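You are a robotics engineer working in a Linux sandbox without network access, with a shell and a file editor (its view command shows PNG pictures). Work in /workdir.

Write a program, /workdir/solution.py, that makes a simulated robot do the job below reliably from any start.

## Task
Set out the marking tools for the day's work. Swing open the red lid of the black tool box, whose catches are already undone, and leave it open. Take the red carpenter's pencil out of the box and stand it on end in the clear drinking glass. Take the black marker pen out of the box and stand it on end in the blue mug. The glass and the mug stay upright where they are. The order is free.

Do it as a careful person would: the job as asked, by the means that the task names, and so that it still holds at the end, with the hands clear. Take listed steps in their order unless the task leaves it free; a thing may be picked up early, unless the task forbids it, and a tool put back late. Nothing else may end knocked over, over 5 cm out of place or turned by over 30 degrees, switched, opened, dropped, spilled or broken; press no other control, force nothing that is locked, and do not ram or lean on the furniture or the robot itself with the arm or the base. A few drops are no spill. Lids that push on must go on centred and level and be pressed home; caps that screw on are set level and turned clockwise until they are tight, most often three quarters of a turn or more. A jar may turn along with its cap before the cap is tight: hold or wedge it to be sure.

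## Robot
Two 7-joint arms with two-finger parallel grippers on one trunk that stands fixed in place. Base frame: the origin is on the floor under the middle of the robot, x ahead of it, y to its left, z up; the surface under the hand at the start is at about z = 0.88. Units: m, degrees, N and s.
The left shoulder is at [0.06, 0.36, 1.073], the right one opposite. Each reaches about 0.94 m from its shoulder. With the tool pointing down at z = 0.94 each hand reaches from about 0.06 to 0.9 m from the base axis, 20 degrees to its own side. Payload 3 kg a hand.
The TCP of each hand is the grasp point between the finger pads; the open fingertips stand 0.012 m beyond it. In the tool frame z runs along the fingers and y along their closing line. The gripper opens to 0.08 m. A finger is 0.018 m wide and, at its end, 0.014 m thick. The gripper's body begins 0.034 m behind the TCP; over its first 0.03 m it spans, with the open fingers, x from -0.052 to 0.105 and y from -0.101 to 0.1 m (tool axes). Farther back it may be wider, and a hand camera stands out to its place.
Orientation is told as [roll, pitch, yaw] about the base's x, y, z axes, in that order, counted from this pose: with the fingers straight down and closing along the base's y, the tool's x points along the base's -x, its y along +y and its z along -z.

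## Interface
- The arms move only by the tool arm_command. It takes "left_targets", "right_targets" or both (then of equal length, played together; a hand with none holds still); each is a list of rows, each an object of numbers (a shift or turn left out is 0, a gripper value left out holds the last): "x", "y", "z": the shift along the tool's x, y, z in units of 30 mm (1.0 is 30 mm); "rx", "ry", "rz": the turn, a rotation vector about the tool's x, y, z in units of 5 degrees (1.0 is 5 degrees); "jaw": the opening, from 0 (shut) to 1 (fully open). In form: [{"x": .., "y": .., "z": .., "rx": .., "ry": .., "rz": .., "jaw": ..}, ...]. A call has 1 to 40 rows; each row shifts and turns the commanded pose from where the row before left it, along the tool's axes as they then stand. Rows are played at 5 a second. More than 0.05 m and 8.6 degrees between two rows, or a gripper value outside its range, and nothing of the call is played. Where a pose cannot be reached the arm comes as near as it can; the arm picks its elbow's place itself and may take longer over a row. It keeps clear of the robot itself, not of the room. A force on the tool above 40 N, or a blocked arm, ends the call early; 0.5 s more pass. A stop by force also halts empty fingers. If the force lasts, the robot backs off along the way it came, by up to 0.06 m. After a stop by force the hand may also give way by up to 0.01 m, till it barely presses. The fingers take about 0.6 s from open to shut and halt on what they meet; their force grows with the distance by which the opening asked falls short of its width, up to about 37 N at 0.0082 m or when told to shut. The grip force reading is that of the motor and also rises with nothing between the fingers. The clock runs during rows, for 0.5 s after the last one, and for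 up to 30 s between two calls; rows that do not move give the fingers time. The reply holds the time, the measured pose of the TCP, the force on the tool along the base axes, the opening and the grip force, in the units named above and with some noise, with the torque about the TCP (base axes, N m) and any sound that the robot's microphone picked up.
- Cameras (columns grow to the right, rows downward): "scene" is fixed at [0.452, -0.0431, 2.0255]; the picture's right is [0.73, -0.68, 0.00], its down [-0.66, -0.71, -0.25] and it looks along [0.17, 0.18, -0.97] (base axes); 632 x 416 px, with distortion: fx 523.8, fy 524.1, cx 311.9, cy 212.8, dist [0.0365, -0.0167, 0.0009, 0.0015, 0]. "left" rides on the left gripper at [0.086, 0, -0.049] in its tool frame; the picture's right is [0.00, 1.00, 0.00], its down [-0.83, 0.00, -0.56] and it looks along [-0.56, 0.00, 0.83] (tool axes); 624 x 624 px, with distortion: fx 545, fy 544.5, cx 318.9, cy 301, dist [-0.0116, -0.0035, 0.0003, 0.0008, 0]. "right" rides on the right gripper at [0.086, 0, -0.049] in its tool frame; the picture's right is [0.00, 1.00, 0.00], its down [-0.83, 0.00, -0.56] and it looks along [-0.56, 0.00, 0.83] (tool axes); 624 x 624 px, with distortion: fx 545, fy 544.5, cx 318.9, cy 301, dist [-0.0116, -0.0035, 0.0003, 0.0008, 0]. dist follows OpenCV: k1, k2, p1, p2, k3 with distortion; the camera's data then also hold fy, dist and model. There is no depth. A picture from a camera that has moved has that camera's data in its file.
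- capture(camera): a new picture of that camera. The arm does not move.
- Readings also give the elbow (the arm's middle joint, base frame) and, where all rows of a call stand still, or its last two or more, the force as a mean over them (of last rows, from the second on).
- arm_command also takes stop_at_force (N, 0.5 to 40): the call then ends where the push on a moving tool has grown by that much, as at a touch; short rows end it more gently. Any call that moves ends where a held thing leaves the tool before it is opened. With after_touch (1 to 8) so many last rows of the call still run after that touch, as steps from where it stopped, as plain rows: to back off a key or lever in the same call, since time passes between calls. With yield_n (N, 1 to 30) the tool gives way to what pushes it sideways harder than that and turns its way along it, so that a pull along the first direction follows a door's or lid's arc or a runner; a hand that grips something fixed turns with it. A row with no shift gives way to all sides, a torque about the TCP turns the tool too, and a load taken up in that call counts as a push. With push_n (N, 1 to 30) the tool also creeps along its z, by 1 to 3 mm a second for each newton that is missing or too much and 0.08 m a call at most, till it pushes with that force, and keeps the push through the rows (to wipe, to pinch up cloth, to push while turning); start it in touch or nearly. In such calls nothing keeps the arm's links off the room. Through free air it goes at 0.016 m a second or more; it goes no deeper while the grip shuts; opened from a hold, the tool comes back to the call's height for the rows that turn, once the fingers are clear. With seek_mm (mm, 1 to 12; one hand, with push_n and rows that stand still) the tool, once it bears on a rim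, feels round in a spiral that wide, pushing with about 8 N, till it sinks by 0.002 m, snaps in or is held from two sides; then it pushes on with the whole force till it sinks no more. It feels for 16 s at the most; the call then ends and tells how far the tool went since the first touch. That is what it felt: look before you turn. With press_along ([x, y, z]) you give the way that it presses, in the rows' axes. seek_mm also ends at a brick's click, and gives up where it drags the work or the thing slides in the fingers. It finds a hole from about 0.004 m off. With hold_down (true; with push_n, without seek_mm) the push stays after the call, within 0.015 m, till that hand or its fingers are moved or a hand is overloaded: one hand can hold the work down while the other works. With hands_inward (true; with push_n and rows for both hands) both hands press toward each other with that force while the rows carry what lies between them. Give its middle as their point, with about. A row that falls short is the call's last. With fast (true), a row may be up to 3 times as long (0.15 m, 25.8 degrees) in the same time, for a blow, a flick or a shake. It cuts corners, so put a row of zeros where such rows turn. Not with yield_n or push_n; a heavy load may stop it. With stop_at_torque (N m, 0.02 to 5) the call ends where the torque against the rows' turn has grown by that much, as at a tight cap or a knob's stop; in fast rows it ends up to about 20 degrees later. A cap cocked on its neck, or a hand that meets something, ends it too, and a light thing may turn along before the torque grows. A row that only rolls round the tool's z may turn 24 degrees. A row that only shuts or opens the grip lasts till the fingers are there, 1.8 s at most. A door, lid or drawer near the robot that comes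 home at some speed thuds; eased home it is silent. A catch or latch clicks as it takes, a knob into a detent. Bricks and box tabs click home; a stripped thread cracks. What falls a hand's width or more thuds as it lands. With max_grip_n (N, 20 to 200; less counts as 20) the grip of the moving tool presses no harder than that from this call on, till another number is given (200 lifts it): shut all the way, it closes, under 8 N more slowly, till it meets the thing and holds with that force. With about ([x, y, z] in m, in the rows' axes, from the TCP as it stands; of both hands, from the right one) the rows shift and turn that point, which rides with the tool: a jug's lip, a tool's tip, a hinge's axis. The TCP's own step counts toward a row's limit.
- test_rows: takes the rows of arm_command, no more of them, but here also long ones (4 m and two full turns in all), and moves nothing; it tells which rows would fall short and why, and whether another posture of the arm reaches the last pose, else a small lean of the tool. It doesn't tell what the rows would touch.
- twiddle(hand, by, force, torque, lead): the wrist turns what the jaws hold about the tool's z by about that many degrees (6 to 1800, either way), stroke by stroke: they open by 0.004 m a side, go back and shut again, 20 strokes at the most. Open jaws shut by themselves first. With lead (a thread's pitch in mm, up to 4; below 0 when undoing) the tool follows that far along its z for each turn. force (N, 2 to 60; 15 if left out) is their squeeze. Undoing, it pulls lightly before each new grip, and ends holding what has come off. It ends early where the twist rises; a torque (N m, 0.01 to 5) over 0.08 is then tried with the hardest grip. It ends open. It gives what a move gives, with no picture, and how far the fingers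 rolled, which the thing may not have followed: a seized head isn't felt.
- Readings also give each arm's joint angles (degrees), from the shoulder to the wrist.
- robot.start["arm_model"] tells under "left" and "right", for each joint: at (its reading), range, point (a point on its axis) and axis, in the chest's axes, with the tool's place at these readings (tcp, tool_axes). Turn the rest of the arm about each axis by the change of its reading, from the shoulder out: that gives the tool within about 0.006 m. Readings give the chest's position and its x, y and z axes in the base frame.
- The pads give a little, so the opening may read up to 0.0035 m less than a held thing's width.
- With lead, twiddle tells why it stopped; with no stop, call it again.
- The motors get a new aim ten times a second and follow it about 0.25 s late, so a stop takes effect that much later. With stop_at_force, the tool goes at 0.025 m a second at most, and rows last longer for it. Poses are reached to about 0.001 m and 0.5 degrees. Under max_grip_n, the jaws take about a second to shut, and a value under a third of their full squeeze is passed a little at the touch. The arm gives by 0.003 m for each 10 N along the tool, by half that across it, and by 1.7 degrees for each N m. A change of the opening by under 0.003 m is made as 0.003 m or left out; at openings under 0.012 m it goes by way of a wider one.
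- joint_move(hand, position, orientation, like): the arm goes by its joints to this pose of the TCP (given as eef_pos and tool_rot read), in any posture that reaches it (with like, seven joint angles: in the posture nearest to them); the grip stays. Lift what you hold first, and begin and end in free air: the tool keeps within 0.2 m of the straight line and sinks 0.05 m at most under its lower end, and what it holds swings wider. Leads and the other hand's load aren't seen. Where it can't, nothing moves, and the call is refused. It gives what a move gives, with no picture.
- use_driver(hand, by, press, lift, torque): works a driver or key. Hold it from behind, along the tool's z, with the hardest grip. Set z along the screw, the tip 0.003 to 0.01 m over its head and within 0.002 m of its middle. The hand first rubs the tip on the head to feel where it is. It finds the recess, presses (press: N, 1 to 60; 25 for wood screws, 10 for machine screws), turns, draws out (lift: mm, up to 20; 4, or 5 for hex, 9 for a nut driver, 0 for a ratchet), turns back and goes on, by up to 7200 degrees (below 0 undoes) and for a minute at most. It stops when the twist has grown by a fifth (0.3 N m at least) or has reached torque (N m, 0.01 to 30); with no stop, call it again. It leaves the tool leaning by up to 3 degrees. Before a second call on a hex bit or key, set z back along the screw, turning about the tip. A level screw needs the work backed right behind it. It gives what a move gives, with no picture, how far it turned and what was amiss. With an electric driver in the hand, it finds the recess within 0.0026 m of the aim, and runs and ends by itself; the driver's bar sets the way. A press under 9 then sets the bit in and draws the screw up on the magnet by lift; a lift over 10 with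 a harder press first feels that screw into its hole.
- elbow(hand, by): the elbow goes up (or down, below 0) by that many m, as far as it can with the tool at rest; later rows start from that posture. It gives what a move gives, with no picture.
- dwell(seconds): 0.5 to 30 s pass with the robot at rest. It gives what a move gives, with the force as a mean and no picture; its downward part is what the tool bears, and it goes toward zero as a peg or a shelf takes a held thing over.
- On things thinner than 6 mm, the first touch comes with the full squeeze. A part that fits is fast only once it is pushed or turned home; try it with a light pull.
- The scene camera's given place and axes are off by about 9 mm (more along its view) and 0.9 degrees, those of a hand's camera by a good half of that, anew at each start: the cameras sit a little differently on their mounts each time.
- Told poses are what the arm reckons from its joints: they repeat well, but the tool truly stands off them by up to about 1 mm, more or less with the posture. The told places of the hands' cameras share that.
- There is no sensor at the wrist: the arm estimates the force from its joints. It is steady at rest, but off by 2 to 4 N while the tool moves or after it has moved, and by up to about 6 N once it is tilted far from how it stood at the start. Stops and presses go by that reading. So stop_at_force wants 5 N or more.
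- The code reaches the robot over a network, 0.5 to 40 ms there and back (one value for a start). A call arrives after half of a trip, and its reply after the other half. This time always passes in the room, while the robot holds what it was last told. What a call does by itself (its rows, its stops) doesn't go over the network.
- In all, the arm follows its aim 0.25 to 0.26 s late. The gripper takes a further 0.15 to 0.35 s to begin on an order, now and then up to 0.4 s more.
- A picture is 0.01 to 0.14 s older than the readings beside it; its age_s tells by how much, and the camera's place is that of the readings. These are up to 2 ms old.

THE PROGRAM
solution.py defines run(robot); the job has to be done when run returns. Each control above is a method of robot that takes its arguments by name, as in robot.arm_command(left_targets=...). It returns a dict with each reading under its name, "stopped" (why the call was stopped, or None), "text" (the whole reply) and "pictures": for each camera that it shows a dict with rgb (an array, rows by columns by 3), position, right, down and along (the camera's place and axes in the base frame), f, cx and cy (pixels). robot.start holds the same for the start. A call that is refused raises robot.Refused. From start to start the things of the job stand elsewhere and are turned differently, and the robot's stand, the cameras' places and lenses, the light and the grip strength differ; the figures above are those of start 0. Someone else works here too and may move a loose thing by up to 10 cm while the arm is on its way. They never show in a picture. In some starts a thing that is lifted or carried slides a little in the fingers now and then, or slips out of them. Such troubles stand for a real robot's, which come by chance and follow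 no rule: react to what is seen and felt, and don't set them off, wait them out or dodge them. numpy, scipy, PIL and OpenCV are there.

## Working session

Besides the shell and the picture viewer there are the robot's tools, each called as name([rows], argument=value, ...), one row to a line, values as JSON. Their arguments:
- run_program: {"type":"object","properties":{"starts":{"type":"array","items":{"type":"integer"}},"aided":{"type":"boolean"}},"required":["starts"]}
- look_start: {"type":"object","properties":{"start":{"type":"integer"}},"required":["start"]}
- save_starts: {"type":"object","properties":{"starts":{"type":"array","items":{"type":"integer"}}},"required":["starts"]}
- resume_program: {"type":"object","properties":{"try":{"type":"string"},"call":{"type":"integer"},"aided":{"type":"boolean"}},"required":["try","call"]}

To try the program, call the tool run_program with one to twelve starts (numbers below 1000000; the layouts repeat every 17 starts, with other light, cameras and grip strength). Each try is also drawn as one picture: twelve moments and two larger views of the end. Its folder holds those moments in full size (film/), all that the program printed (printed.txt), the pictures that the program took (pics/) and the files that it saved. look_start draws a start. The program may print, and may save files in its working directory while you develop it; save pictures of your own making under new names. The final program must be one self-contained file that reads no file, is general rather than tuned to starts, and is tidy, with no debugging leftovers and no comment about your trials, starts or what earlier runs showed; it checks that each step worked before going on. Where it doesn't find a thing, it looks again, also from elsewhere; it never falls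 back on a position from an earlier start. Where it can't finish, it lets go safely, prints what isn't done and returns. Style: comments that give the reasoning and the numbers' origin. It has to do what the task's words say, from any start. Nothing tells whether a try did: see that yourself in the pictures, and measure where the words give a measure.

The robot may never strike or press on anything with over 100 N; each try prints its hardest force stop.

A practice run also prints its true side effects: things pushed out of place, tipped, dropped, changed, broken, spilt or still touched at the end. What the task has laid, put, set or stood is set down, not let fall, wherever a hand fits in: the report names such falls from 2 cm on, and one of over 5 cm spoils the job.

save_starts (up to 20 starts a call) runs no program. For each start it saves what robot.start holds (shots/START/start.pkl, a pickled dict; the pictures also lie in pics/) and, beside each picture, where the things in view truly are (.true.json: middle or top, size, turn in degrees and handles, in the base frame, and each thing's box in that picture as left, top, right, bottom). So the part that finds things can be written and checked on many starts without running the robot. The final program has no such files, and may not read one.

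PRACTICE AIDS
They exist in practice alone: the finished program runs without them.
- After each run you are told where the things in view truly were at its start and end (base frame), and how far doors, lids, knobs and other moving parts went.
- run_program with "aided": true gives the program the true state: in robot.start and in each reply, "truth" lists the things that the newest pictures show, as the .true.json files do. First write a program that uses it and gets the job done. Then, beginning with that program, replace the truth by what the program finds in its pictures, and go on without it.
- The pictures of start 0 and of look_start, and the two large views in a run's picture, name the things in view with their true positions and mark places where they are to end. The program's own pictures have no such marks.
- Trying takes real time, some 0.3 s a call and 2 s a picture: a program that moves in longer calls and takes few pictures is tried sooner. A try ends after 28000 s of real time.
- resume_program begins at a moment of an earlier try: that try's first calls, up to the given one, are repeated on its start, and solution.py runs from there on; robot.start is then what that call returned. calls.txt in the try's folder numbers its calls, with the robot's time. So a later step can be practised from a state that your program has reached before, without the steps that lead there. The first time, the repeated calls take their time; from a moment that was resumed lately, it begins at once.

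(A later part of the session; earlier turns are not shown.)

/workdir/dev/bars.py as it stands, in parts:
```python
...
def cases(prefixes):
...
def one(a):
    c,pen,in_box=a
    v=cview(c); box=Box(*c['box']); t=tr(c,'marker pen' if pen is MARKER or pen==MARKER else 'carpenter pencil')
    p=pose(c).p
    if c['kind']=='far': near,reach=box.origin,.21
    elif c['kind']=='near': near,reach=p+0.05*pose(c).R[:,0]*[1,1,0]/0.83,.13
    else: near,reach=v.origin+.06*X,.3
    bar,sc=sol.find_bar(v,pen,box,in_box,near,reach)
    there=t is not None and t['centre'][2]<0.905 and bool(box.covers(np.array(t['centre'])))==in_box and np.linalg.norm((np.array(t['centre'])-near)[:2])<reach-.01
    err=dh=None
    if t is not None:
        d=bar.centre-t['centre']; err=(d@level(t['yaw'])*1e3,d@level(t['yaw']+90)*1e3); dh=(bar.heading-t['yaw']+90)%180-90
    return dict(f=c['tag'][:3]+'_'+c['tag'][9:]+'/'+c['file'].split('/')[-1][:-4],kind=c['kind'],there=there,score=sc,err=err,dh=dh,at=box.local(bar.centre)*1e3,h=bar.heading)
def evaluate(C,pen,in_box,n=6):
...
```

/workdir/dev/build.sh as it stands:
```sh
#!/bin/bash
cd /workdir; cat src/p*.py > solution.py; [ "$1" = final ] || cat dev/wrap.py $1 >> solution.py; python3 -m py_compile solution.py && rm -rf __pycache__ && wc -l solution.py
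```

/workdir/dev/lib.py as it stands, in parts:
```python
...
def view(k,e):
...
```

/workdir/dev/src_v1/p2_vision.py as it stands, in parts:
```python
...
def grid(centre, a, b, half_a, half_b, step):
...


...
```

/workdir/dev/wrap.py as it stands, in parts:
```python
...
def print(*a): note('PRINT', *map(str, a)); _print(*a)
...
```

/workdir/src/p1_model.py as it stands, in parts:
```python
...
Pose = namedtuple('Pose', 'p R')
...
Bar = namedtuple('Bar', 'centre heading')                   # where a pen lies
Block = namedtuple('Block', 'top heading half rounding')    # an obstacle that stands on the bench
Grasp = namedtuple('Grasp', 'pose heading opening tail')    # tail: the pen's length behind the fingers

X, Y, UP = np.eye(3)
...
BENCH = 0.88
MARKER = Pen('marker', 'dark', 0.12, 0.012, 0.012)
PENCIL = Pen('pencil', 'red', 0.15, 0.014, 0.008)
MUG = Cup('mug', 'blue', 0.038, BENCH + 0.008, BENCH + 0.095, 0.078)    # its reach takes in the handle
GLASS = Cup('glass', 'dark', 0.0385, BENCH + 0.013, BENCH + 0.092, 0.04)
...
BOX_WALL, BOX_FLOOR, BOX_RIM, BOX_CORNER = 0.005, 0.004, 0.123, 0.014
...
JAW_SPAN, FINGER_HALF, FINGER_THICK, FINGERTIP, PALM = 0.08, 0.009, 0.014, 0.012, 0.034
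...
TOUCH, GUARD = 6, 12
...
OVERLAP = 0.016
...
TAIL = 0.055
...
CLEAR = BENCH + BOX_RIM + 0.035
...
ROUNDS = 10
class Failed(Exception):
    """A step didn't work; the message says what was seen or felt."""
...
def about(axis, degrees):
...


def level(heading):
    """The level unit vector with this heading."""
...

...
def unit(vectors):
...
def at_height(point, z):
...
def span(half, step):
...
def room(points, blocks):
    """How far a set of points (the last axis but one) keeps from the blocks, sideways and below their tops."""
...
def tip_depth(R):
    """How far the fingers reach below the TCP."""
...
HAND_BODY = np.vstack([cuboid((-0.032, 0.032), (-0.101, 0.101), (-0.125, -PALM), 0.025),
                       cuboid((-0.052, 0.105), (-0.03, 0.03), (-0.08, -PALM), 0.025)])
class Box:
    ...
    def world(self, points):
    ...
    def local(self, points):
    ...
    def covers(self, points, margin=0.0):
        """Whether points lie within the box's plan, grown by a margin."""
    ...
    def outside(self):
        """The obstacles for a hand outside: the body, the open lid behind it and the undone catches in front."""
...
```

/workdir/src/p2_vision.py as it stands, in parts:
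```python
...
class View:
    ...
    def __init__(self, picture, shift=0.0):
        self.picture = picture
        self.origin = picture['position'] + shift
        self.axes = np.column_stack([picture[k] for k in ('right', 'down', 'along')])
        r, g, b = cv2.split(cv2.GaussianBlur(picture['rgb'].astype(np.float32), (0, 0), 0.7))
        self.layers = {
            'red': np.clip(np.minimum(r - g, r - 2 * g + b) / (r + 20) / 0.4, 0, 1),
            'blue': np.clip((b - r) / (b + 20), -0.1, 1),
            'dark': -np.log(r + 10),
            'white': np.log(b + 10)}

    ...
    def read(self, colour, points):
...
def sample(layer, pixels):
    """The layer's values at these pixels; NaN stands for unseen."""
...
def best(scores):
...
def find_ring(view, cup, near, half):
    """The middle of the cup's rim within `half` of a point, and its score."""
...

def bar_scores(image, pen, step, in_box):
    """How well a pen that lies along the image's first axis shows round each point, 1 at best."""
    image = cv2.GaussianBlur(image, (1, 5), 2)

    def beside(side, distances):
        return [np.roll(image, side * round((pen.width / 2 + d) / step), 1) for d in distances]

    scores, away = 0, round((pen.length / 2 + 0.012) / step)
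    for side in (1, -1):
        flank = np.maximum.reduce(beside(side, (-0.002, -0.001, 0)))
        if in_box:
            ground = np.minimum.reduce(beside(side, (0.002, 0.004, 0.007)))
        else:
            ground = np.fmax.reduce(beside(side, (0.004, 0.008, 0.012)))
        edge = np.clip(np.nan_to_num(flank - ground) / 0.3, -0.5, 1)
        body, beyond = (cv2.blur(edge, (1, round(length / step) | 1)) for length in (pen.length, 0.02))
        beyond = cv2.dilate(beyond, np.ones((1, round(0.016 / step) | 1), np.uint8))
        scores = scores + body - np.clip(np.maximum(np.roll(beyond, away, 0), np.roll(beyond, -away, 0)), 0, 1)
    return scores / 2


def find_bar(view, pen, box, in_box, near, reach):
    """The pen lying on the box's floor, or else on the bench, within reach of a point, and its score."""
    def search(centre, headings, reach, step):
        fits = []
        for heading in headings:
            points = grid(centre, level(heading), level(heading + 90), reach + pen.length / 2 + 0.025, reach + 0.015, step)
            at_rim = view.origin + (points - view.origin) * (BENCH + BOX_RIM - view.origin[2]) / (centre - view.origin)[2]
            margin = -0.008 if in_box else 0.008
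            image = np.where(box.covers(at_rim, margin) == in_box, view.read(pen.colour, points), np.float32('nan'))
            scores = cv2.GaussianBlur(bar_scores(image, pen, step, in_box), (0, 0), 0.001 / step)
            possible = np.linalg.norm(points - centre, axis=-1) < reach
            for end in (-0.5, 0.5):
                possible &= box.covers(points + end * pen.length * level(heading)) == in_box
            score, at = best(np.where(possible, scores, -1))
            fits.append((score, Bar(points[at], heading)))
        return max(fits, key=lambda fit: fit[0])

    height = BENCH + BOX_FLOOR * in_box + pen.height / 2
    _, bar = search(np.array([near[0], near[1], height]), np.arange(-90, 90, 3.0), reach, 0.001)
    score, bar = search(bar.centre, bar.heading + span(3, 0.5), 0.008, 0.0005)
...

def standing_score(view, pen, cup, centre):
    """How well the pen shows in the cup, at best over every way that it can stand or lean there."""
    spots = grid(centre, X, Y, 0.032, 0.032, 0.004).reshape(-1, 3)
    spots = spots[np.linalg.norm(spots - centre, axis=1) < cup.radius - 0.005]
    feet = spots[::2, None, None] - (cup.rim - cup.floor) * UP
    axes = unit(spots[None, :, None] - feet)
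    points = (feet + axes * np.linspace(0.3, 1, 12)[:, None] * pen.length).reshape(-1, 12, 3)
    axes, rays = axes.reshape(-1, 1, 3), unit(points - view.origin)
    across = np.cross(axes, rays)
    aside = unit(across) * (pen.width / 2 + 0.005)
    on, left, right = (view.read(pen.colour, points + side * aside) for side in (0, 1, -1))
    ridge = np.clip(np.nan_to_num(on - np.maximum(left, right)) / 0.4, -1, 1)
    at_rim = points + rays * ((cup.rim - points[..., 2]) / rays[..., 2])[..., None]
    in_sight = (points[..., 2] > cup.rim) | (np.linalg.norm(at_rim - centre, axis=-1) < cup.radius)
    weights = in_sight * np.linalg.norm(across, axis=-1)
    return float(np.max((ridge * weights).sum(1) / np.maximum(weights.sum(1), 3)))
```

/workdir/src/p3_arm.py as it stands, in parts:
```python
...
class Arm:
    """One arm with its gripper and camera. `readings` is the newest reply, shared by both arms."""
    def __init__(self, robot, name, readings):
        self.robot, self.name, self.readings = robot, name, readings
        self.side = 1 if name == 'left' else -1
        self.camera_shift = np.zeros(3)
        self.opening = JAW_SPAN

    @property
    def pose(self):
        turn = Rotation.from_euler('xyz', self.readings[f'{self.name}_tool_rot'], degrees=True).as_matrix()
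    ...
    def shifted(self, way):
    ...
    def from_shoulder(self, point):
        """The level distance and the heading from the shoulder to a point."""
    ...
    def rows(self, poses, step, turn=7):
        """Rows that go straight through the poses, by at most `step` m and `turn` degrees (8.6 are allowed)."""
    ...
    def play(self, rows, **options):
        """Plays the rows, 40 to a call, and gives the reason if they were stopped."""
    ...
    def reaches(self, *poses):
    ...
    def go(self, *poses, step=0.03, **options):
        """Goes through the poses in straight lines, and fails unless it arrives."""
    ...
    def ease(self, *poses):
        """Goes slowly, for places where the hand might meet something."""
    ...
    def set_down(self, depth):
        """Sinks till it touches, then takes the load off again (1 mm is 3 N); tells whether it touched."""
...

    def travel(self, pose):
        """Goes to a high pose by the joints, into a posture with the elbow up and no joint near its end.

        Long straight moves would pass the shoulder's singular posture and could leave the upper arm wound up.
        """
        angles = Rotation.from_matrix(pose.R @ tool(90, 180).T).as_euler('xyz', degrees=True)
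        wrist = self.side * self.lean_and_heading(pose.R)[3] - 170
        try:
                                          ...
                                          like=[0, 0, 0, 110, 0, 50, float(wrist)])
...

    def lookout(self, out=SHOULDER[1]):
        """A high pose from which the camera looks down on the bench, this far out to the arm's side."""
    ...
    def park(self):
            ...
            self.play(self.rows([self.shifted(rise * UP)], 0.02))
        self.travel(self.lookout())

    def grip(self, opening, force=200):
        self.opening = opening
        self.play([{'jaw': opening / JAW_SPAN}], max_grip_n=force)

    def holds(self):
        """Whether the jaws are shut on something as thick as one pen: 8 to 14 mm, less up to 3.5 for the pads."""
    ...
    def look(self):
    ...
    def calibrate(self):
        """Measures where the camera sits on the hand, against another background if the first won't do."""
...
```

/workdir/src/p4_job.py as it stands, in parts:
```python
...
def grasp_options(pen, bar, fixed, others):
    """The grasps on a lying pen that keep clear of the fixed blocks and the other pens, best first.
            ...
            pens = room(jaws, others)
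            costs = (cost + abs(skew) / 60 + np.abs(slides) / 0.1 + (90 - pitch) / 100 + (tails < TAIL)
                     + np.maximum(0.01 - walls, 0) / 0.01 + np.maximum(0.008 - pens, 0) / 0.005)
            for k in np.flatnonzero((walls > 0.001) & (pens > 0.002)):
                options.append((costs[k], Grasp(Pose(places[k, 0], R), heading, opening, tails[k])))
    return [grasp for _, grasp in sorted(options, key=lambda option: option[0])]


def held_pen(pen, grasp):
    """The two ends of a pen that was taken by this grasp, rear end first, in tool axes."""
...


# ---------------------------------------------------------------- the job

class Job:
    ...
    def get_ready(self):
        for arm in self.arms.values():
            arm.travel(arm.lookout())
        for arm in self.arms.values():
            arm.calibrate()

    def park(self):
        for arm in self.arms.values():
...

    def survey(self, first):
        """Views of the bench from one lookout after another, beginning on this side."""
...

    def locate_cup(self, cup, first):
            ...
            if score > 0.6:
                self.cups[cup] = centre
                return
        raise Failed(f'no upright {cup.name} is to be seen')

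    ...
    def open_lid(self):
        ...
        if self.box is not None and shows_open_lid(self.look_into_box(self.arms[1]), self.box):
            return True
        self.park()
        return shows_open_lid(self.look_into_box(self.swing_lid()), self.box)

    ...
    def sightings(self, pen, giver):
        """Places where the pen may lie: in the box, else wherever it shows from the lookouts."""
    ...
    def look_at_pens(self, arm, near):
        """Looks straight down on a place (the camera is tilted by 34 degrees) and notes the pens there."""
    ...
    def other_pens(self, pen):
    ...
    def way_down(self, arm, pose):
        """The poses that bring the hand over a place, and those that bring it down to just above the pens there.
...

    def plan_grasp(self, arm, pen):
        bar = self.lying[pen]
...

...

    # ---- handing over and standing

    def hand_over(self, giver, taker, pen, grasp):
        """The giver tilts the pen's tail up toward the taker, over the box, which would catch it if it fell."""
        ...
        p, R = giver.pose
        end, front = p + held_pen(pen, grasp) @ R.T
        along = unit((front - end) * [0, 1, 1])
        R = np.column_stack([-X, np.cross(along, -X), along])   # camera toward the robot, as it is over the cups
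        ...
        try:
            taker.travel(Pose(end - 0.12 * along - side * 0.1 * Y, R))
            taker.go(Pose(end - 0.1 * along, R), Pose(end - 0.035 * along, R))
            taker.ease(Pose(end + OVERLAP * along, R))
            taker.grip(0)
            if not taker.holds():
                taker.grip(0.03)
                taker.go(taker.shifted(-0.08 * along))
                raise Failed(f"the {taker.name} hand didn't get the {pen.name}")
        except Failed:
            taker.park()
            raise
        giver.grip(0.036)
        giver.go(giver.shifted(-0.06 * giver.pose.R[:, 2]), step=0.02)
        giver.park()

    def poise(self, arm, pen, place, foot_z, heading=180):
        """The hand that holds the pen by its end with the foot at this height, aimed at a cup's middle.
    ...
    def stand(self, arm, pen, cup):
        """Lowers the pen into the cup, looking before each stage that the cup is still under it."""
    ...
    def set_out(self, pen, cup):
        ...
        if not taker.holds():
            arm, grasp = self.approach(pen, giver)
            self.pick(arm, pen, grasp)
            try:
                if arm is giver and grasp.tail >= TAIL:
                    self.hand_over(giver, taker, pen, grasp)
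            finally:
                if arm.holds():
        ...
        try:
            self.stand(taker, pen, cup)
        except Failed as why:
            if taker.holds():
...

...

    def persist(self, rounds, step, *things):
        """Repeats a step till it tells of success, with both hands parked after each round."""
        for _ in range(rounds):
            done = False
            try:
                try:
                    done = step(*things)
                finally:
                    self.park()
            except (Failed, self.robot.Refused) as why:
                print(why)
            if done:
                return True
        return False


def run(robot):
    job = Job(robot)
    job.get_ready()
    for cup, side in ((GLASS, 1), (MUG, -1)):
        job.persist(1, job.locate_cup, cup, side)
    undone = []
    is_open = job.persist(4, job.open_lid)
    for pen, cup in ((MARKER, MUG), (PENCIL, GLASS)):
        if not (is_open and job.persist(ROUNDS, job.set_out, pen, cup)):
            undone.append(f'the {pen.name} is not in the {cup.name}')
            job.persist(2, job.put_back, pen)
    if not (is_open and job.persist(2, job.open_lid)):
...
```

```bash
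cd /workdir; python3 - <<'E'
s=open('src/p2_vision.py').read()
a=s.index('def bar_scores'); b=s.index('def standing_score')
s=s[:a]+'''def bar_scores(image, pen, step, in_box):
    """How well a pen that lies along the image's first axis shows round each point, 1 at best.

    It has an edge on either side that runs for its length and no farther. On the bench it has to stand out from
    all that lies within a finger's thickness, which rules out the stripes on other tools. In the box the marker
    is hardly darker than the floor; there it mostly counts that the edges are crisp, which no shadow's are.
    """
    def blur(values, along, across):
        return cv2.blur(values, (round(across / step) | 1, round(along / step) | 1))

    def beside(values, side, distances):
        return [np.roll(values, side * round((pen.width / 2 + d) / step), 1) for d in distances]

    image = blur(image, 0.007, 0)
    detail = np.abs(image - blur(image, 0, 0.005))
    sides, away = [], round((pen.length / 2 + 0.012) / step)
    for side in (1, -1):
        flank = np.maximum.reduce(beside(image, side, (-0.002, -0.001, 0)))
        if in_box:
            ground = np.minimum.reduce(beside(image, side, (0.002, 0.004, 0.007)))
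            crisp = np.maximum.reduce(beside(detail, side, (-0.002, -0.001, 0, 0.001)))
            edge = 0.3 * np.clip((flank - ground) / 0.3, -0.5, 1) + 0.7 * np.tanh(crisp / 0.03 - 0.2)
        else:
            ground = np.fmax.reduce(beside(image, side, (0.004, 0.008, 0.012)))
            edge = np.clip((flank - ground) / 0.5, -0.5, 1)
        body, beyond = (blur(np.nan_to_num(edge), length, 0) for length in (pen.length, 0.02))
        sides.append(body - np.clip(np.maximum(np.roll(beyond, away, 0), np.roll(beyond, -away, 0)), 0, 1))
    return (np.minimum(*sides) + np.mean(sides, axis=0)) / 2


def find_bar(view, pen, box, in_box, near, reach):
    """The pen lying on the box's floor, or else on the bench, within reach of a point, and its score."""
    def search(centre, headings, reach, step):
        fits = []
        for heading in headings:
            along, across = level(heading), level(heading + 90)
            points = grid(centre, along, across, reach + pen.length / 2 + 0.025, reach + 0.02, step)
            # The floor is seen through the box's opening, the bench past it.
            rays = points - view.origin
            at_rim = view.origin + rays * (BENCH + BOX_RIM - view.origin[2]) / rays[0, 0, 2]
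            in_sight = box.covers(at_rim, -0.008 if in_box else 0.008) == in_box
            pixels = view.pixels(points)
            image = np.where(in_sight, sample(view.layers[pen.colour], pixels), np.float32('nan'))
            scores = bar_scores(image, pen, step, in_box)
            if pen is MARKER:   # the pencil's edges aren't to pass for the marker's
                red = np.nan_to_num(sample(view.layers['red'], pixels))
                scores -= 2 * cv2.blur(red, (1, round(pen.length / step)))
            possible = np.linalg.norm(points - centre, axis=-1) < reach
            for end in (-0.5, 0.5):
                possible &= box.covers(points + end * pen.length * along, -BOX_WALL) == in_box
            score, at = best(np.where(possible, cv2.GaussianBlur(scores, (0, 0), 0.001 / step), -1))
            fits.append((score, Bar(points[at], heading)))
        return max(fits, key=lambda fit: fit[0])

    middle = at_height(near, BENCH + BOX_FLOOR * in_box + pen.height / 2)
    _, bar = search(middle, np.arange(-90, 90, 3.0), reach, 0.001)
    score, bar = search(bar.centre, bar.heading + span(3, 0.5), 0.008, 0.0005)
    return bar, score


'''+s[b:]
open('src/p2_vision.py','w').write(s)
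E
cd dev; sed -i 's/v=cview(c); box=Box/pen=MARKER if pen==MARKER else PENCIL; v=cview(c); box=Box/' bars.py; cat > t16.py <<'E'
from bars import *
C=[c for c in cases(['011','012','014']) if c['kind']!='survey' and '122_right' not in c['file']]; print(len(C))
evaluate(C,MARKER,True); evaluate(C[::3],PENCIL,True)
E
timeout 550 python3 t16.py
```

```text
84
marker far true 0 missed [('012_22/039_left', 0.16), ('012_23/039_left', 0.15), ('014_38/081_left', 0.02), ('012_27/042_left', 0.02), ('014_38/046_left', 0.01), ('014_38/478_left', 0.0), ('012_25/038_left', 0.0), ('012_19/075_left', 0.0), ('012_24/039_left', 0.0), ('012_24/043_left', 0.0), ('012_28/043_left', 0.0), ('012_29/039_left', 0.0), ('012_28/039_left', -0.0), ('012_19/065_left', -0.03), ('012_18/039_left', -0.03), ('012_19/038_left', -0.03), ('012_18/065_left', -0.04), ('012_27/038_right', -0.04), ('014_38/442_left', -0.05), ('014_40/081_left', -0.1), ('011_3/042_left', -0.11), ('014_40/046_left', -0.11), ('012_17/038_left', -0.14), ('012_21/039_left', -0.15), ('012_26/038_left', -0.15), ('012_18/087_left', -0.15), ('011_3/038_right', -0.27), ('012_19/085_right', -0.33)] false 42
   high 012_22/039_left 0.16 [-0. 77.] -36; 012_23/039_left 0.15 [-91. 102.] -92; 014_38/081_left 0.02 [42. 94.] -89; 012_27/042_left 0.02 [56. 39.] 73;
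marker near true 1 missed [('012_22/046_left', 0.06), ('014_38/059_left', 0.05), ('012_21/046_left', 0.04), ('014_38/188_left', 0.02), ('012_18/046_left', 0.0), ('012_19/046_left', 0.0), ('012_25/045_left', 0.0), ('012_28/046_left', 0.0), ('014_38/446_left', 0.0), ('012_19/068_left', -0.0), ('014_38/118_left', -0.0), ('012_24/046_left', -0.0), ('012_18/068_left', -0.01), ('012_29/046_left', -0.01), ('012_27/045_left', -0.01), ('014_38/086_left', -0.01), ('012_23/046_left', -0.04), ('014_38/482_left', -0.05), ('014_40/086_left', -0.07), ('014_40/059_left', -0.07), ('012_17/045_left', -0.22)] false 41
   err max [1.6 0.5 1.5] mean [1.6 0.5 1.5] median score 0.82
   low  012_26/046_left 0.82;
   high 012_22/097_right 0.08 [85. 43.] 86; 012_22/046_left 0.06 [45. 89.] -78; 014_38/531_right 0.06 [74. 45.] 83; 014_38/059_left 0.05 [59. 97.] -93;
pencil far true 0 missed [('011_3/038_right', 0.0), ('012_17/038_left', 0.0), ('012_18/065_left', 0.0), ('012_19/038_left', 0.0), ('012_21/082_left', 0.0), ('012_22/094_right', 0.0), ('012_24/043_left', 0.0), ('012_25/093_right', 0.0), ('012_27/038_right', 0.0), ('012_27/093_right', 0.0), ('012_28/043_left', 0.0), ('014_38/046_left', 0.0), ('014_38/478_left', 0.0), ('014_40/136_right', 0.0)] false 14
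   high 011_3/038_right 0.00 [-95. 120.] -93; 012_17/038_left 0.00 [-95. 120.] -93; 012_18/065_left 0.00 [-96. 120.] -93; 012_19/038_left 0.00 [-96. 120.] -93;
pencil near true 0 missed [('012_17/096_right', 0.0), ('012_19/088_right', 0.0), ('012_23/046_left', 0.0), ('012_24/097_right', 0.0), ('012_26/046_left', 0.0), ('012_28/097_right', 0.0), ('014_38/531_right', 0.0), ('014_40/059_left', 0.0)] false 14
   high 012_17/096_right 0.00 [-21.  86.] -93; 012_19/068_left 0.00 [-96. 115.] -93; 012_19/088_right 0.00 [-15.  86.] -93; 012_23/046_left 0.00 [-95. 120.] -93;
```

```bash
cd /workdir; python3 - <<'E'
s=open('src/p2_vision.py').read()
s=s.replace('''    def blur(values, along, across):
        return cv2.blur(values, (round(across / step) | 1, round(along / step) | 1))

''','')
s=s.replace('''    image = blur(image, 0.007, 0)
    detail = np.abs(image - blur(image, 0, 0.005))
''','''    image = cv2.GaussianBlur(image, (1, round(0.008 / step) | 1), 0.002 / step)
    detail = np.abs(image - cv2.GaussianBlur(image, (round(0.006 / step) | 1, 1), 0.0012 / step))
''')
s=s.replace("(blur(np.nan_to_num(edge), length, 0) for","(cv2.blur(np.nan_to_num(edge), (1, round(length / step) | 1)) for")
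s=s.replace("np.tanh(crisp / 0.03 - 0.2)","np.tanh(crisp / 0.02 - 0.2)")
open('src/p2_vision.py','w').write(s)
E
cd dev; timeout 550 python3 t16.py | cut -c1-400
```

```text
84
marker far true 28 missed [] false 14
   err max [23.9  5.5 11. ] mean [2.2 1.6 1.1] median score 0.86
   low  014_38/081_left 0.45; 012_19/085_right 0.66; 014_40/081_left 0.72; 011_3/042_left 0.73; 012_18/087_left 0.76; 014_40/046_left 0.80;
   high 012_25/093_right 0.33 [-39. 170.] -12; 012_17/093_right 0.33 [-41. 177.] -18; 014_38/527_right 0.32 [-41. 174.] -15; 012_21/082_left 0.30 [-42. 176.] -19;
marker near true 22 missed [] false 20
   err max [2.8 4.3 5. ] mean [1.  1.2 1.5] median score 0.86
   low  014_38/086_left 0.57; 014_38/188_left 0.58; 014_38/118_left 0.61; 014_40/086_left 0.71; 014_40/059_left 0.81; 012_18/068_left 0.82;
   high 012_17/096_right 0.49 [89. 47.] 80; 014_38/531_right 0.45 [90. 54.] 82; 012_25/096_right 0.43 [90. 49.] 81; 012_22/097_right 0.40 [91. 52.] 82;
pencil far true 14 missed [] false 0
   err max [3.  4.5 3. ] mean [1.3 2.2 1. ] median score 0.8
   low  014_40/136_right 0.62; 012_27/038_right 0.67; 012_27/093_right 0.71; 012_18/065_left 0.72; 012_22/094_right 0.74; 012_24/043_left 0.77;
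   high
pencil near true 8 missed [] false 6
   err max [5.  1.3 2.5] mean [1.9 0.6 1.2] median score 0.84
   low  012_26/046_left 0.69; 012_24/097_right 0.71; 012_23/046_left 0.75; 012_17/096_right 0.83; 014_40/059_left 0.86; 012_19/088_right 0.88;
   high 014_38/086_left 0.08 [-22. 151.] -36; 012_19/068_left 0.08 [99. 19.] -91; 014_38/118_left 0.07 [-22. 152.] -34; 014_38/188_left 0.06 [-20. 176.] -9;
```

```bash
cd /workdir; python3 - <<'E'
s=open('src/p2_vision.py').read()
s=s.replace('''            # The floor is seen through the box's opening, the bench past it.
''','''            # The bench is seen past the box, the floor through its opening; the walls' glossy feet are left out.
''')
s=s.replace('''            in_sight = box.covers(at_rim, -0.008 if in_box else 0.008) == in_box
''','''            in_sight = box.covers(at_rim, -0.008) & box.covers(points, -0.016) if in_box else ~box.covers(at_rim, 0.008)
''')
s=s.replace('''            fits.append((score, Bar(points[at], heading)))
        return max(fits, key=lambda fit: fit[0])
''','''            fits.append([*points[at], heading, score])
        return np.array(fits)
''')
s=s.replace('''    _, bar = search(middle, np.arange(-90, 90, 3.0), reach, 0.001)
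    score, bar = search(bar.centre, bar.heading + span(3, 0.5), 0.008, 0.0005)
    return bar, score
''','''    rough = max(search(middle, np.arange(-90, 90, 3.0), reach, 0.001), key=lambda fit: fit[4])
    fits = search(rough[:3], rough[3] + span(8, 0.5), 0.01, 0.0005)
    # The score is flat round its peak, so the pen lies in the middle of the fits that are nearly the best.
    score = fits[:, 4].max()
    mean = np.average(fits, axis=0, weights=np.exp((fits[:, 4] - score) / 0.04))
    return Bar(mean[:3], mean[3]), score
''')
open('src/p2_vision.py','w').write(s)
E
cd dev; timeout 550 python3 t16.py | cut -c1-400
```

```text
84
marker far true 28 missed [] false 14
   err max [4.  5.3 1.3] mean [1.  1.6 0.3] median score 0.88
   low  014_38/081_left 0.67; 014_40/081_left 0.72; 011_3/042_left 0.72; 012_19/085_right 0.77; 012_18/087_left 0.78; 014_40/046_left 0.79;
   high 012_28/094_right 0.23 [ 22. 164.] 6; 014_38/527_right 0.22 [ 27. 172.] -13; 012_21/082_left 0.20 [ 23. 163.] 7; 012_25/093_right 0.20 [-27. -68.] -7;
marker near true 22 missed [] false 20
   err max [1.9 2.2 1.2] mean [0.7 0.8 0.4] median score 0.87
   low  014_40/086_left 0.70; 014_38/118_left 0.78; 014_38/188_left 0.80; 014_40/059_left 0.80; 014_38/086_left 0.80; 012_18/046_left 0.81;
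   high 014_38/531_right 0.22 [ 24. -65.] 7; 012_28/097_right 0.22 [-24. -67.] -7; 012_25/096_right 0.20 [-27. -67.] -6; 012_17/096_right 0.20 [-27. -67.] -6;
pencil far true 14 missed [] false 0
   err max [3.1 4.5 0.8] mean [1.3 2.3 0.4] median score 0.88
   low  012_22/094_right 0.82; 012_27/038_right 0.83; 012_27/093_right 0.83; 014_40/136_right 0.84; 012_18/065_left 0.85; 012_17/038_left 0.86;
   high
pencil near true 8 missed [] false 6
   err max [6.1 1.4 0.7] mean [1.8 0.6 0.3] median score 0.9
   low  012_26/046_left 0.79; 012_23/046_left 0.86; 012_24/097_right 0.87; 014_38/531_right 0.89; 012_28/097_right 0.90; 014_40/059_left 0.92;
   high 012_19/068_left 0.09 [-22. -18.] -35; 014_38/086_left 0.06 [ 15. 176.] 8; 014_38/188_left 0.05 [-10. 140.] -47; 014_38/118_left 0.04 [  9. 176.] 8;
```

```bash
cd /workdir/dev; cat > t17.py <<'E'
from bars import *
C=[c for c in cases(['012','014']) if c['kind']=='survey' or (c['kind']=='near' and pose(c).p[2]>1.2)]; print(len(C))
evaluate(C,MARKER,False); evaluate(C,PENCIL,False); evaluate([c for c in C if c['kind']=='survey'],MARKER,True)
E
timeout 550 python3 t17.py | cut -c1-400
```

```text
28
marker near true 0 missed [] false 8
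   high 014_38/112_left 0.32 [146. 438.] -82; 014_38/250_left 0.25 [-477. -106.] 78; 014_38/146_left 0.25 [-481.   61.] -79; 014_38/129_left 0.25 [-479. -104.] 79;
marker survey true 0 missed [] false 20
   high 012_19/126_left 0.41 [ 67. 359.] 81; 014_38/181_right 0.41 [-389. -252.] -87; 014_38/475_right 0.40 [-389. -251.] -87; 014_38/077_right 0.40 [-389. -252.] -87;
pencil near true 0 missed [] false 8
   high 014_38/112_left 0.17 [ 85. 409.] -82; 014_38/101_right 0.05 [  13. -427.] -78; 014_38/165_right 0.04 [-314. -566.] -74; 014_38/284_right 0.04 [-307. -580.] -67;
pencil survey true 0 missed [] false 20
   high 012_19/126_left 0.93 [-122.  388.] -87; 014_40/133_left 0.21 [-35. 397.] 12; 014_38/275_right 0.19 [-100. -743.] 4; 014_38/524_left 0.18 [ 80. 371.] -88;
marker survey true 2 missed [] false 18
   err max [6.2 2.4 1. ] mean [5.4 1.9 0.6] median score 0.61
   low  014_38/106_left 0.55; 014_38/140_left 0.68;
   high 012_19/126_left 0.92 [ 23. 108.] 1; 014_38/123_right 0.28 [  5. -64.] -2; 014_38/524_left 0.04 [ 83. 117.] -84; 014_38/050_right 0.03 [ -37. -129.] 33;
```

```bash
cd /workdir; wc -l src/*.py; grep -n "0.35\|0.55\|set_down\|(90, 80)" src/p3_arm.py src/p4_job.py
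```

```text
  180 src/p1_model.py
  220 src/p2_vision.py
  143 src/p3_arm.py
  420 src/p4_job.py
  963 total
src/p3_arm.py:83:    def set_down(self, depth):
src/p4_job.py:31:    for flip, skew, pitch in itertools.product((0, 180), span(60, 10), (90, 80)):
src/p4_job.py:190:            point, heading, height = near, arm.from_shoulder(near)[1], 0.35    # high above the other tools
src/p4_job.py:192:        arm.travel(Pose(at_height(p, BENCH + 0.35) - 0.04 * level(heading), R))
src/p4_job.py:196:        self.lying = {pen: bar for pen, (bar, score) in fits.items() if score > 0.55}
src/p4_job.py:237:            if score < 0.35:    # a low bar, since the close look decides
src/p4_job.py:257:        arm.set_down(0.025)
src/p4_job.py:282:        arm.set_down(0.025)
src/p4_job.py:343:        if not arm.set_down(0.04):
src/p4_job.py:387:                arm.set_down(0.04)
```

```bash
cd /workdir; python3 - <<'E'
s=open('src/p2_vision.py').read()
s=s.replace("'dark': -np.log(r + 10),","'dark': -np.log(np.maximum(r, b) + 10),")
a=s.index("    aside = unit(across)"); b=s.index("    at_rim = points + rays")
s=s[:a]+'''    inside, outside = ([view.read(pen.colour, points + side * distance * unit(across)) for side in (1, -1)]
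                       for distance in (0.0025, pen.width / 2 + 0.005))
    ridge = np.clip(np.nan_to_num(np.minimum(*inside) - np.maximum(*outside)) / 0.7, -1, 1)
'''+s[b:]
s=s.replace("np.maximum(weights.sum(1), 3)","np.maximum(weights.sum(1), 4)")
open('src/p2_vision.py','w').write(s)

s=open('src/p1_model.py').read()
s=s.replace("Grasp = namedtuple('Grasp', 'pose heading opening tail')    # tail: the pen's length behind the fingers",
 "Grasp = namedtuple('Grasp', 'pen pose heading opening tail on_top')     # tail: the pen's length behind the TCP")
open('src/p1_model.py','w').write(s)

s=open('src/p3_arm.py').read()
s=s.replace('''        self.opening = JAW_SPAN

''','''        self.opening = JAW_SPAN
        self.grasp = None   # how it took the pen that it holds across its length

''',1)
a=s.index("    def set_down"); b=s.index("    def travel")
s=s[:a]+'''    def set_down(self, depth, press=False):
        """Sinks till it touches and tells whether it did. Then it lifts clear by a hair, or presses with 6 N."""
        touched = self.play(self.rows([self.shifted(-depth * UP)], 0.002), stop_at_force=TOUCH)
        self.go(self.shifted((-0.002 if press else 0.001) * UP))    # the arm gives by 1 mm for 3 N
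        return bool(touched)

'''+s[b:]
s=s.replace('''        self.travel(self.lookout())

    def grip(self, opening, force=200):
        self.opening = opening
''','''        if np.linalg.norm(self.pose.p - self.lookout().p) > 0.005:
            self.travel(self.lookout())

    def grip(self, opening, force=200):
        self.opening, self.grasp = opening, None
''')
open('src/p3_arm.py','w').write(s)

s=open('src/p4_job.py').read()
s=s.replace("span(60, 10), (90, 80))","span(60, 10), (90, 80, 100))").replace("(90 - pitch) / 100","abs(90 - pitch) / 100")
s=s.replace("Grasp(Pose(places[k, 0], R), heading, opening, tails[k])","Grasp(pen, Pose(places[k, 0], R), heading, opening, tails[k], on_top)")
a=s.index("def held_pen"); b=s.index("# ---------------------------------------------------------------- the job")
s=s[:a]+'''def held_pen(grasp):
    """The two ends of the pen that was taken by this grasp, tail first, in tool axes."""
    sag = grasp.pen.height / 2 - tip_depth(grasp.pose.R) - 0.001
    return (np.outer([-grasp.tail, grasp.pen.length - grasp.tail], level(grasp.heading)) + sag * UP) @ grasp.pose.R


def laying_options(grasp, box, others):
    """Places in the box to lay a held pen down, as grasps, best first.

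    The next grasp is easiest with the pen square across the box, near its middle and a hand's opening from the other.
    """
    load, options = np.linspace(*held_pen(grasp), 12), []
    for flip, spot in itertools.product((0, 180), grid(np.zeros(3), X, Y, 0.05, 0.07, 0.005).reshape(-1, 3)):
        R = about(UP, box.yaw + flip - grasp.heading) @ grasp.pose.R
        p = box.world(spot + (BOX_FLOOR + tip_depth(R)) * UP)
        walls = room(p + np.vstack([HAND_BODY, load]) @ R.T, box.walls())
        pens = room(p + load @ R.T, others)
        x, y, _ = box.local(p + R @ load.mean(0))
        if walls > 0.002 and pens > 0.005:
            cost = 2 * abs(x + 0.005) + abs(y) + 0.01 * (flip > 0) - 5 * min(walls, 0.012) - 3 * min(pens, 0.045)
            options.append((cost, grasp._replace(pose=Pose(p, R), heading=box.yaw + flip)))
    return [place for _, place in sorted(options, key=lambda option: option[0])]


'''+s[b:]
a=s.index("    def park(self):"); b=s.index("    def survey")
s=s[:a]+'''    def tidy_up(self):
        """Parks both hands, the empty one first. A pen that is held across its length goes back into the box."""
        for arm in sorted(self.arms.values(), key=Arm.holds):
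            try:
                if arm.holds() and arm.grasp:
                    self.lay_down(arm)
            finally:
                arm.park()
        return True

'''+s[b:]
s=s.replace('''                self.cups[cup] = centre
                return
        raise Failed(f'no upright''','''                self.cups[cup] = centre
                return True
        raise Failed(f'no upright''')
s=s.replace('''            return True
        self.park()
        return shows_open_lid''','''            return True
        self.tidy_up()
        return shows_open_lid''')
s=s.replace("if score > 0.55}","if score > 0.5}")
a=s.index("    def plan_grasp"); b=s.index("    # ---- handing over and standing")
s=s[:a]+'''    def first_in_reach(self, arm, grasps):
        """The first grasp that the arm can get to. After a miss, the same tool axes are only tried nearer by."""
        too_far = {}
        for grasp in grasps:
            distance, bearing = arm.from_shoulder(grasp.pose.p)
            key = grasp.pose.R.tobytes()
            # The wrist's range less a margin, counted from the direction in which the arm points.
            if (arm.side * (grasp.heading - bearing) + 20) % 360 < 260 and distance < too_far.get(key, 0.9):
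                over, down = self.way_down(arm, grasp.pose)
                if arm.reaches(*over, *down):
                    return grasp
                too_far[key] = distance - 0.015
        raise Failed(f'the {arm.name} hand finds no place with room enough')

    def plan_grasp(self, arm, pen):
        bar = self.lying[pen]
        if self.box.covers(bar.centre):
            fixed = self.box.walls()
        else:
            fixed = self.box.outside() + [Block(centre + 0.01 * UP, 0, (0, 0), cup.reach)
                                          for cup, centre in self.cups.items()]
        return self.first_in_reach(arm, grasp_options(pen, bar, fixed, self.other_pens(pen)))

    def approach(self, pen, giver):
        """Brings a hand over the pen; gives that arm and its grasp. The giver goes first unless it is far off."""
        for bar, score in self.sightings(pen, giver):
            if score < 0.45:    # a little less than is asked of the close look, which decides
                continue
            for arm in sorted(self.arms.values(), key=lambda a: a.from_shoulder(bar.centre)[0] - 0.3 * (a is giver)):
                self.arms[-arm.side].park()
                try:
                    self.look_at_pens(arm, bar.centre)
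                    if pen not in self.lying:
                        arm.park()
                        break
                    return arm, self.plan_grasp(arm, pen)
                except Failed as why:
                    print(why)
                    arm.park()
        raise Failed(f'the {pen.name} is not to be seen in any place where a hand can take it')

    def lower(self, arm, grasp):
        over, down = self.way_down(arm, grasp.pose)
        arm.go(*over, step=0.02)
        arm.ease(*down)
        arm.set_down(0.025, press=grasp.on_top)

    def lift(self, arm):
        arm.go(Pose(at_height(arm.pose.p, CLEAR), arm.pose.R), step=0.015)

    def pick(self, arm, grasp):
        arm.grip(grasp.opening)
        self.lower(arm, grasp)
        arm.grip(0)
        if arm.holds():
            arm.grasp = grasp._replace(on_top=False)
        else:
            arm.grip(arm.width + 0.01)      # leaves whatever else is between the fingers
        self.lift(arm)
        if not arm.holds():
            raise Failed(f'the fingers came up without the {grasp.pen.name}')

    def lay_down(self, arm):
        options = laying_options(arm.grasp, self.box, self.other_pens(arm.grasp.pen))
        self.lower(arm, self.first_in_reach(arm, options))
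        arm.grip(0.03)
        self.lift(arm)

'''+s[b:]
s=s.replace("def hand_over(self, giver, taker, pen, grasp):","def hand_over(self, giver, taker):")
s=s.replace("held_pen(pen, grasp) @ R.T\n        along","held_pen(giver.grasp) @ R.T\n        along")
a=s.index("        try:\n            taker.travel"); b=s.index("        giver.grip(0.036)")
s=s[:a]+'''        taker.travel(Pose(end - 0.12 * along - side * 0.1 * Y, R))
        if not giver.holds():
            raise Failed(f'the pen slipped out of the {giver.name} hand')
        taker.go(Pose(end - 0.1 * along, R), Pose(end - 0.035 * along, R))
        try:
            taker.ease(Pose(end + OVERLAP * along, R))
            taker.grip(0)
            if not taker.holds():
                raise Failed(f"the {taker.name} hand didn't get the pen's end")
        except Failed:
            taker.grip(0.03)
            taker.go(Pose(end - 0.1 * along, R))
            raise
'''+s[b:]
a=s.index("            arm, grasp = self.approach(pen, giver)"); b=s.index("        try:\n            self.stand(")
s=s[:a]+'''            arm, grasp = self.approach(pen, giver)
            self.pick(arm, grasp)
            if arm is taker or grasp.tail < TAIL:
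                return False    # tidying up lays it where the giver can take it by its middle
            self.hand_over(giver, taker)
'''+s[b:]
a=s.index("    def persist(")
s=s[:a]+'''    def persist(self, rounds, step, *things):
        """Repeats a step, each time from tidied hands, till it tells of success."""
        for _ in range(rounds):
            try:
                if self.tidy_up() and step(*things):
                    return True
            except (Failed, self.robot.Refused) as why:
                print(why)
        return False


def run(robot):
    job = Job(robot)
    job.persist(2, job.get_ready)
    for cup, side in ((GLASS, 1), (MUG, -1)):
        job.persist(1, job.locate_cup, cup, side)
    undone = []
    is_open = job.persist(4, job.open_lid)
    for pen, cup in ((MARKER, MUG), (PENCIL, GLASS)):
        if not (is_open and job.persist(ROUNDS, job.set_out, pen, cup)):
            undone.append(f'the {pen.name} is not in the {cup.name}')
            job.persist(2, job.put_back, pen)
    if not (is_open and job.persist(2, job.open_lid)):
        undone.append('the lid is not open')
    job.persist(2, job.tidy_up)
    print('Not done: ' + '; '.join(undone) if undone else 'The lid is open and both pens stand in their cups.')
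'''
s=s.replace('''        for arm in self.arms.values():
            arm.travel(arm.lookout())
        for arm in self.arms.values():
            arm.calibrate()
''','''        for arm in self.arms.values():
            arm.calibrate()
        return True
''')
open('src/p4_job.py','w').write(s)
E
dev/build.sh; cd dev; python3 t12.py
```

```text
1026 solution.py
17 [3 0.94 0.72] [4 0.91 1.00] [4 0.56 0.91] [4 0.98 0.46] [5 1.00 0.37] [6 0.92 0.92] [5 0.93 1.00] [4 0.92 1.00] [5 0.96 0.86] [5 0.88 0.60] 0.2s
    glass empty 0.35 mug empty 0.17
22 [3 0.86 0.54] [2 0.82 0.99] [2 0.49 0.98] [3 0.93 0.49] [5 0.98 0.32] [2 0.95 0.93] [1 0.91 1.00] [1 0.92 1.00] [1 0.90 0.82] [1 0.92 0.73] 0.2s
    glass empty 0.36 mug empty 0.18
24 [1 0.91 0.49] [2 0.83 0.89] [3 0.60 0.90] [2 0.93 0.56] [3 1.00 0.44] [1 0.86 0.83] [1 0.71 1.00] [1 0.55 1.00] [1 0.78 1.00] [2 0.88 0.98] 0.2s
    glass empty 0.35 mug empty 0.18
25 [2 0.73 0.45] [2 0.68 0.93] [1 0.49 0.98] [3 0.74 0.42] [3 0.96 0.55] [6 0.87 0.84] [5 0.92 1.00] [4 0.94 1.00] [5 0.91 1.00] [1 0.72 1.00] 0.2s
    glass empty 0.06 mug empty 0.18
26 [2 0.92 0.56] [2 0.78 0.93] [3 0.51 0.92] [2 0.88 0.57] [4 1.00 0.55] [5 0.95 0.86] [5 0.92 1.00] [5 0.93 1.00] [5 0.92 1.00] [4 0.77 0.22] 0.2s
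    glass empty 0.08 mug empty 0.20
27 [4 0.79 0.43] [3 0.64 0.99] [4 0.46 0.88] [3 0.65 0.55] [4 0.88 0.41] [4 0.90 0.90] [5 0.95 1.00] [4 0.94 0.84] [5 0.95 0.70] [3 0.90 0.32] 0.2s
    glass empty 0.02 mug empty 0.20
28 [3 0.87 0.54] [3 0.75 0.93] [3 0.53 0.80] [3 0.80 0.33] [1 0.95 0.50] [1 0.85 0.93] [1 0.82 1.00] [2 0.80 0.95] [1 0.89 0.89] [2 0.85 0.96] 0.2s
    glass empty 0.23 mug empty 0.17
```

```bash
cd /workdir; cat > dev/lean.py <<'E'

# dev: record empty cups, and leave the pens leaning
_rng = np.random.default_rng()
def _both(self, arm, pen, cup):
    out = []
    for heading in (180, arm.side * 110):
        arm.go(self.poise(arm, pen, self.cups[cup], CLEAR, heading))
        view = arm.look(); centre, score = find_ring(view, cup, self.cups[cup], 0.03)
        out.append(standing_score(view, pen, cup, centre))
    return True
_sees = Job.sees_standing
def _check(self, arm, pen, cup):
    _both(self, arm, pen, cup)
    return getattr(self, 'released', False)
Job.sees_standing = _check
_release = Job.release
def _lean(self, arm):
    p, R = arm.pose; foot = p + R[:, 2] * 0.11; D = about(level(_rng.uniform(0, 360)), 8)
    arm.go(Pose(foot + D @ (p - foot) + 0.001 * UP, D @ R), step=0.005)
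    _release(self, arm); self.released = True
Job.release = _lean
_set_out = Job.set_out; _seen = set()
def _empty(self, pen, cup):
    self.released = False
    if cup not in _seen:
        _seen.add(cup); arm = self.arms[1 if cup is GLASS else -1]
        _both(self, arm, pen, cup); arm.park()
    return _set_out(self, pen, cup)
Job.set_out = _empty
E
dev/build.sh dev/lean.py
```

```text
1055 solution.py
```

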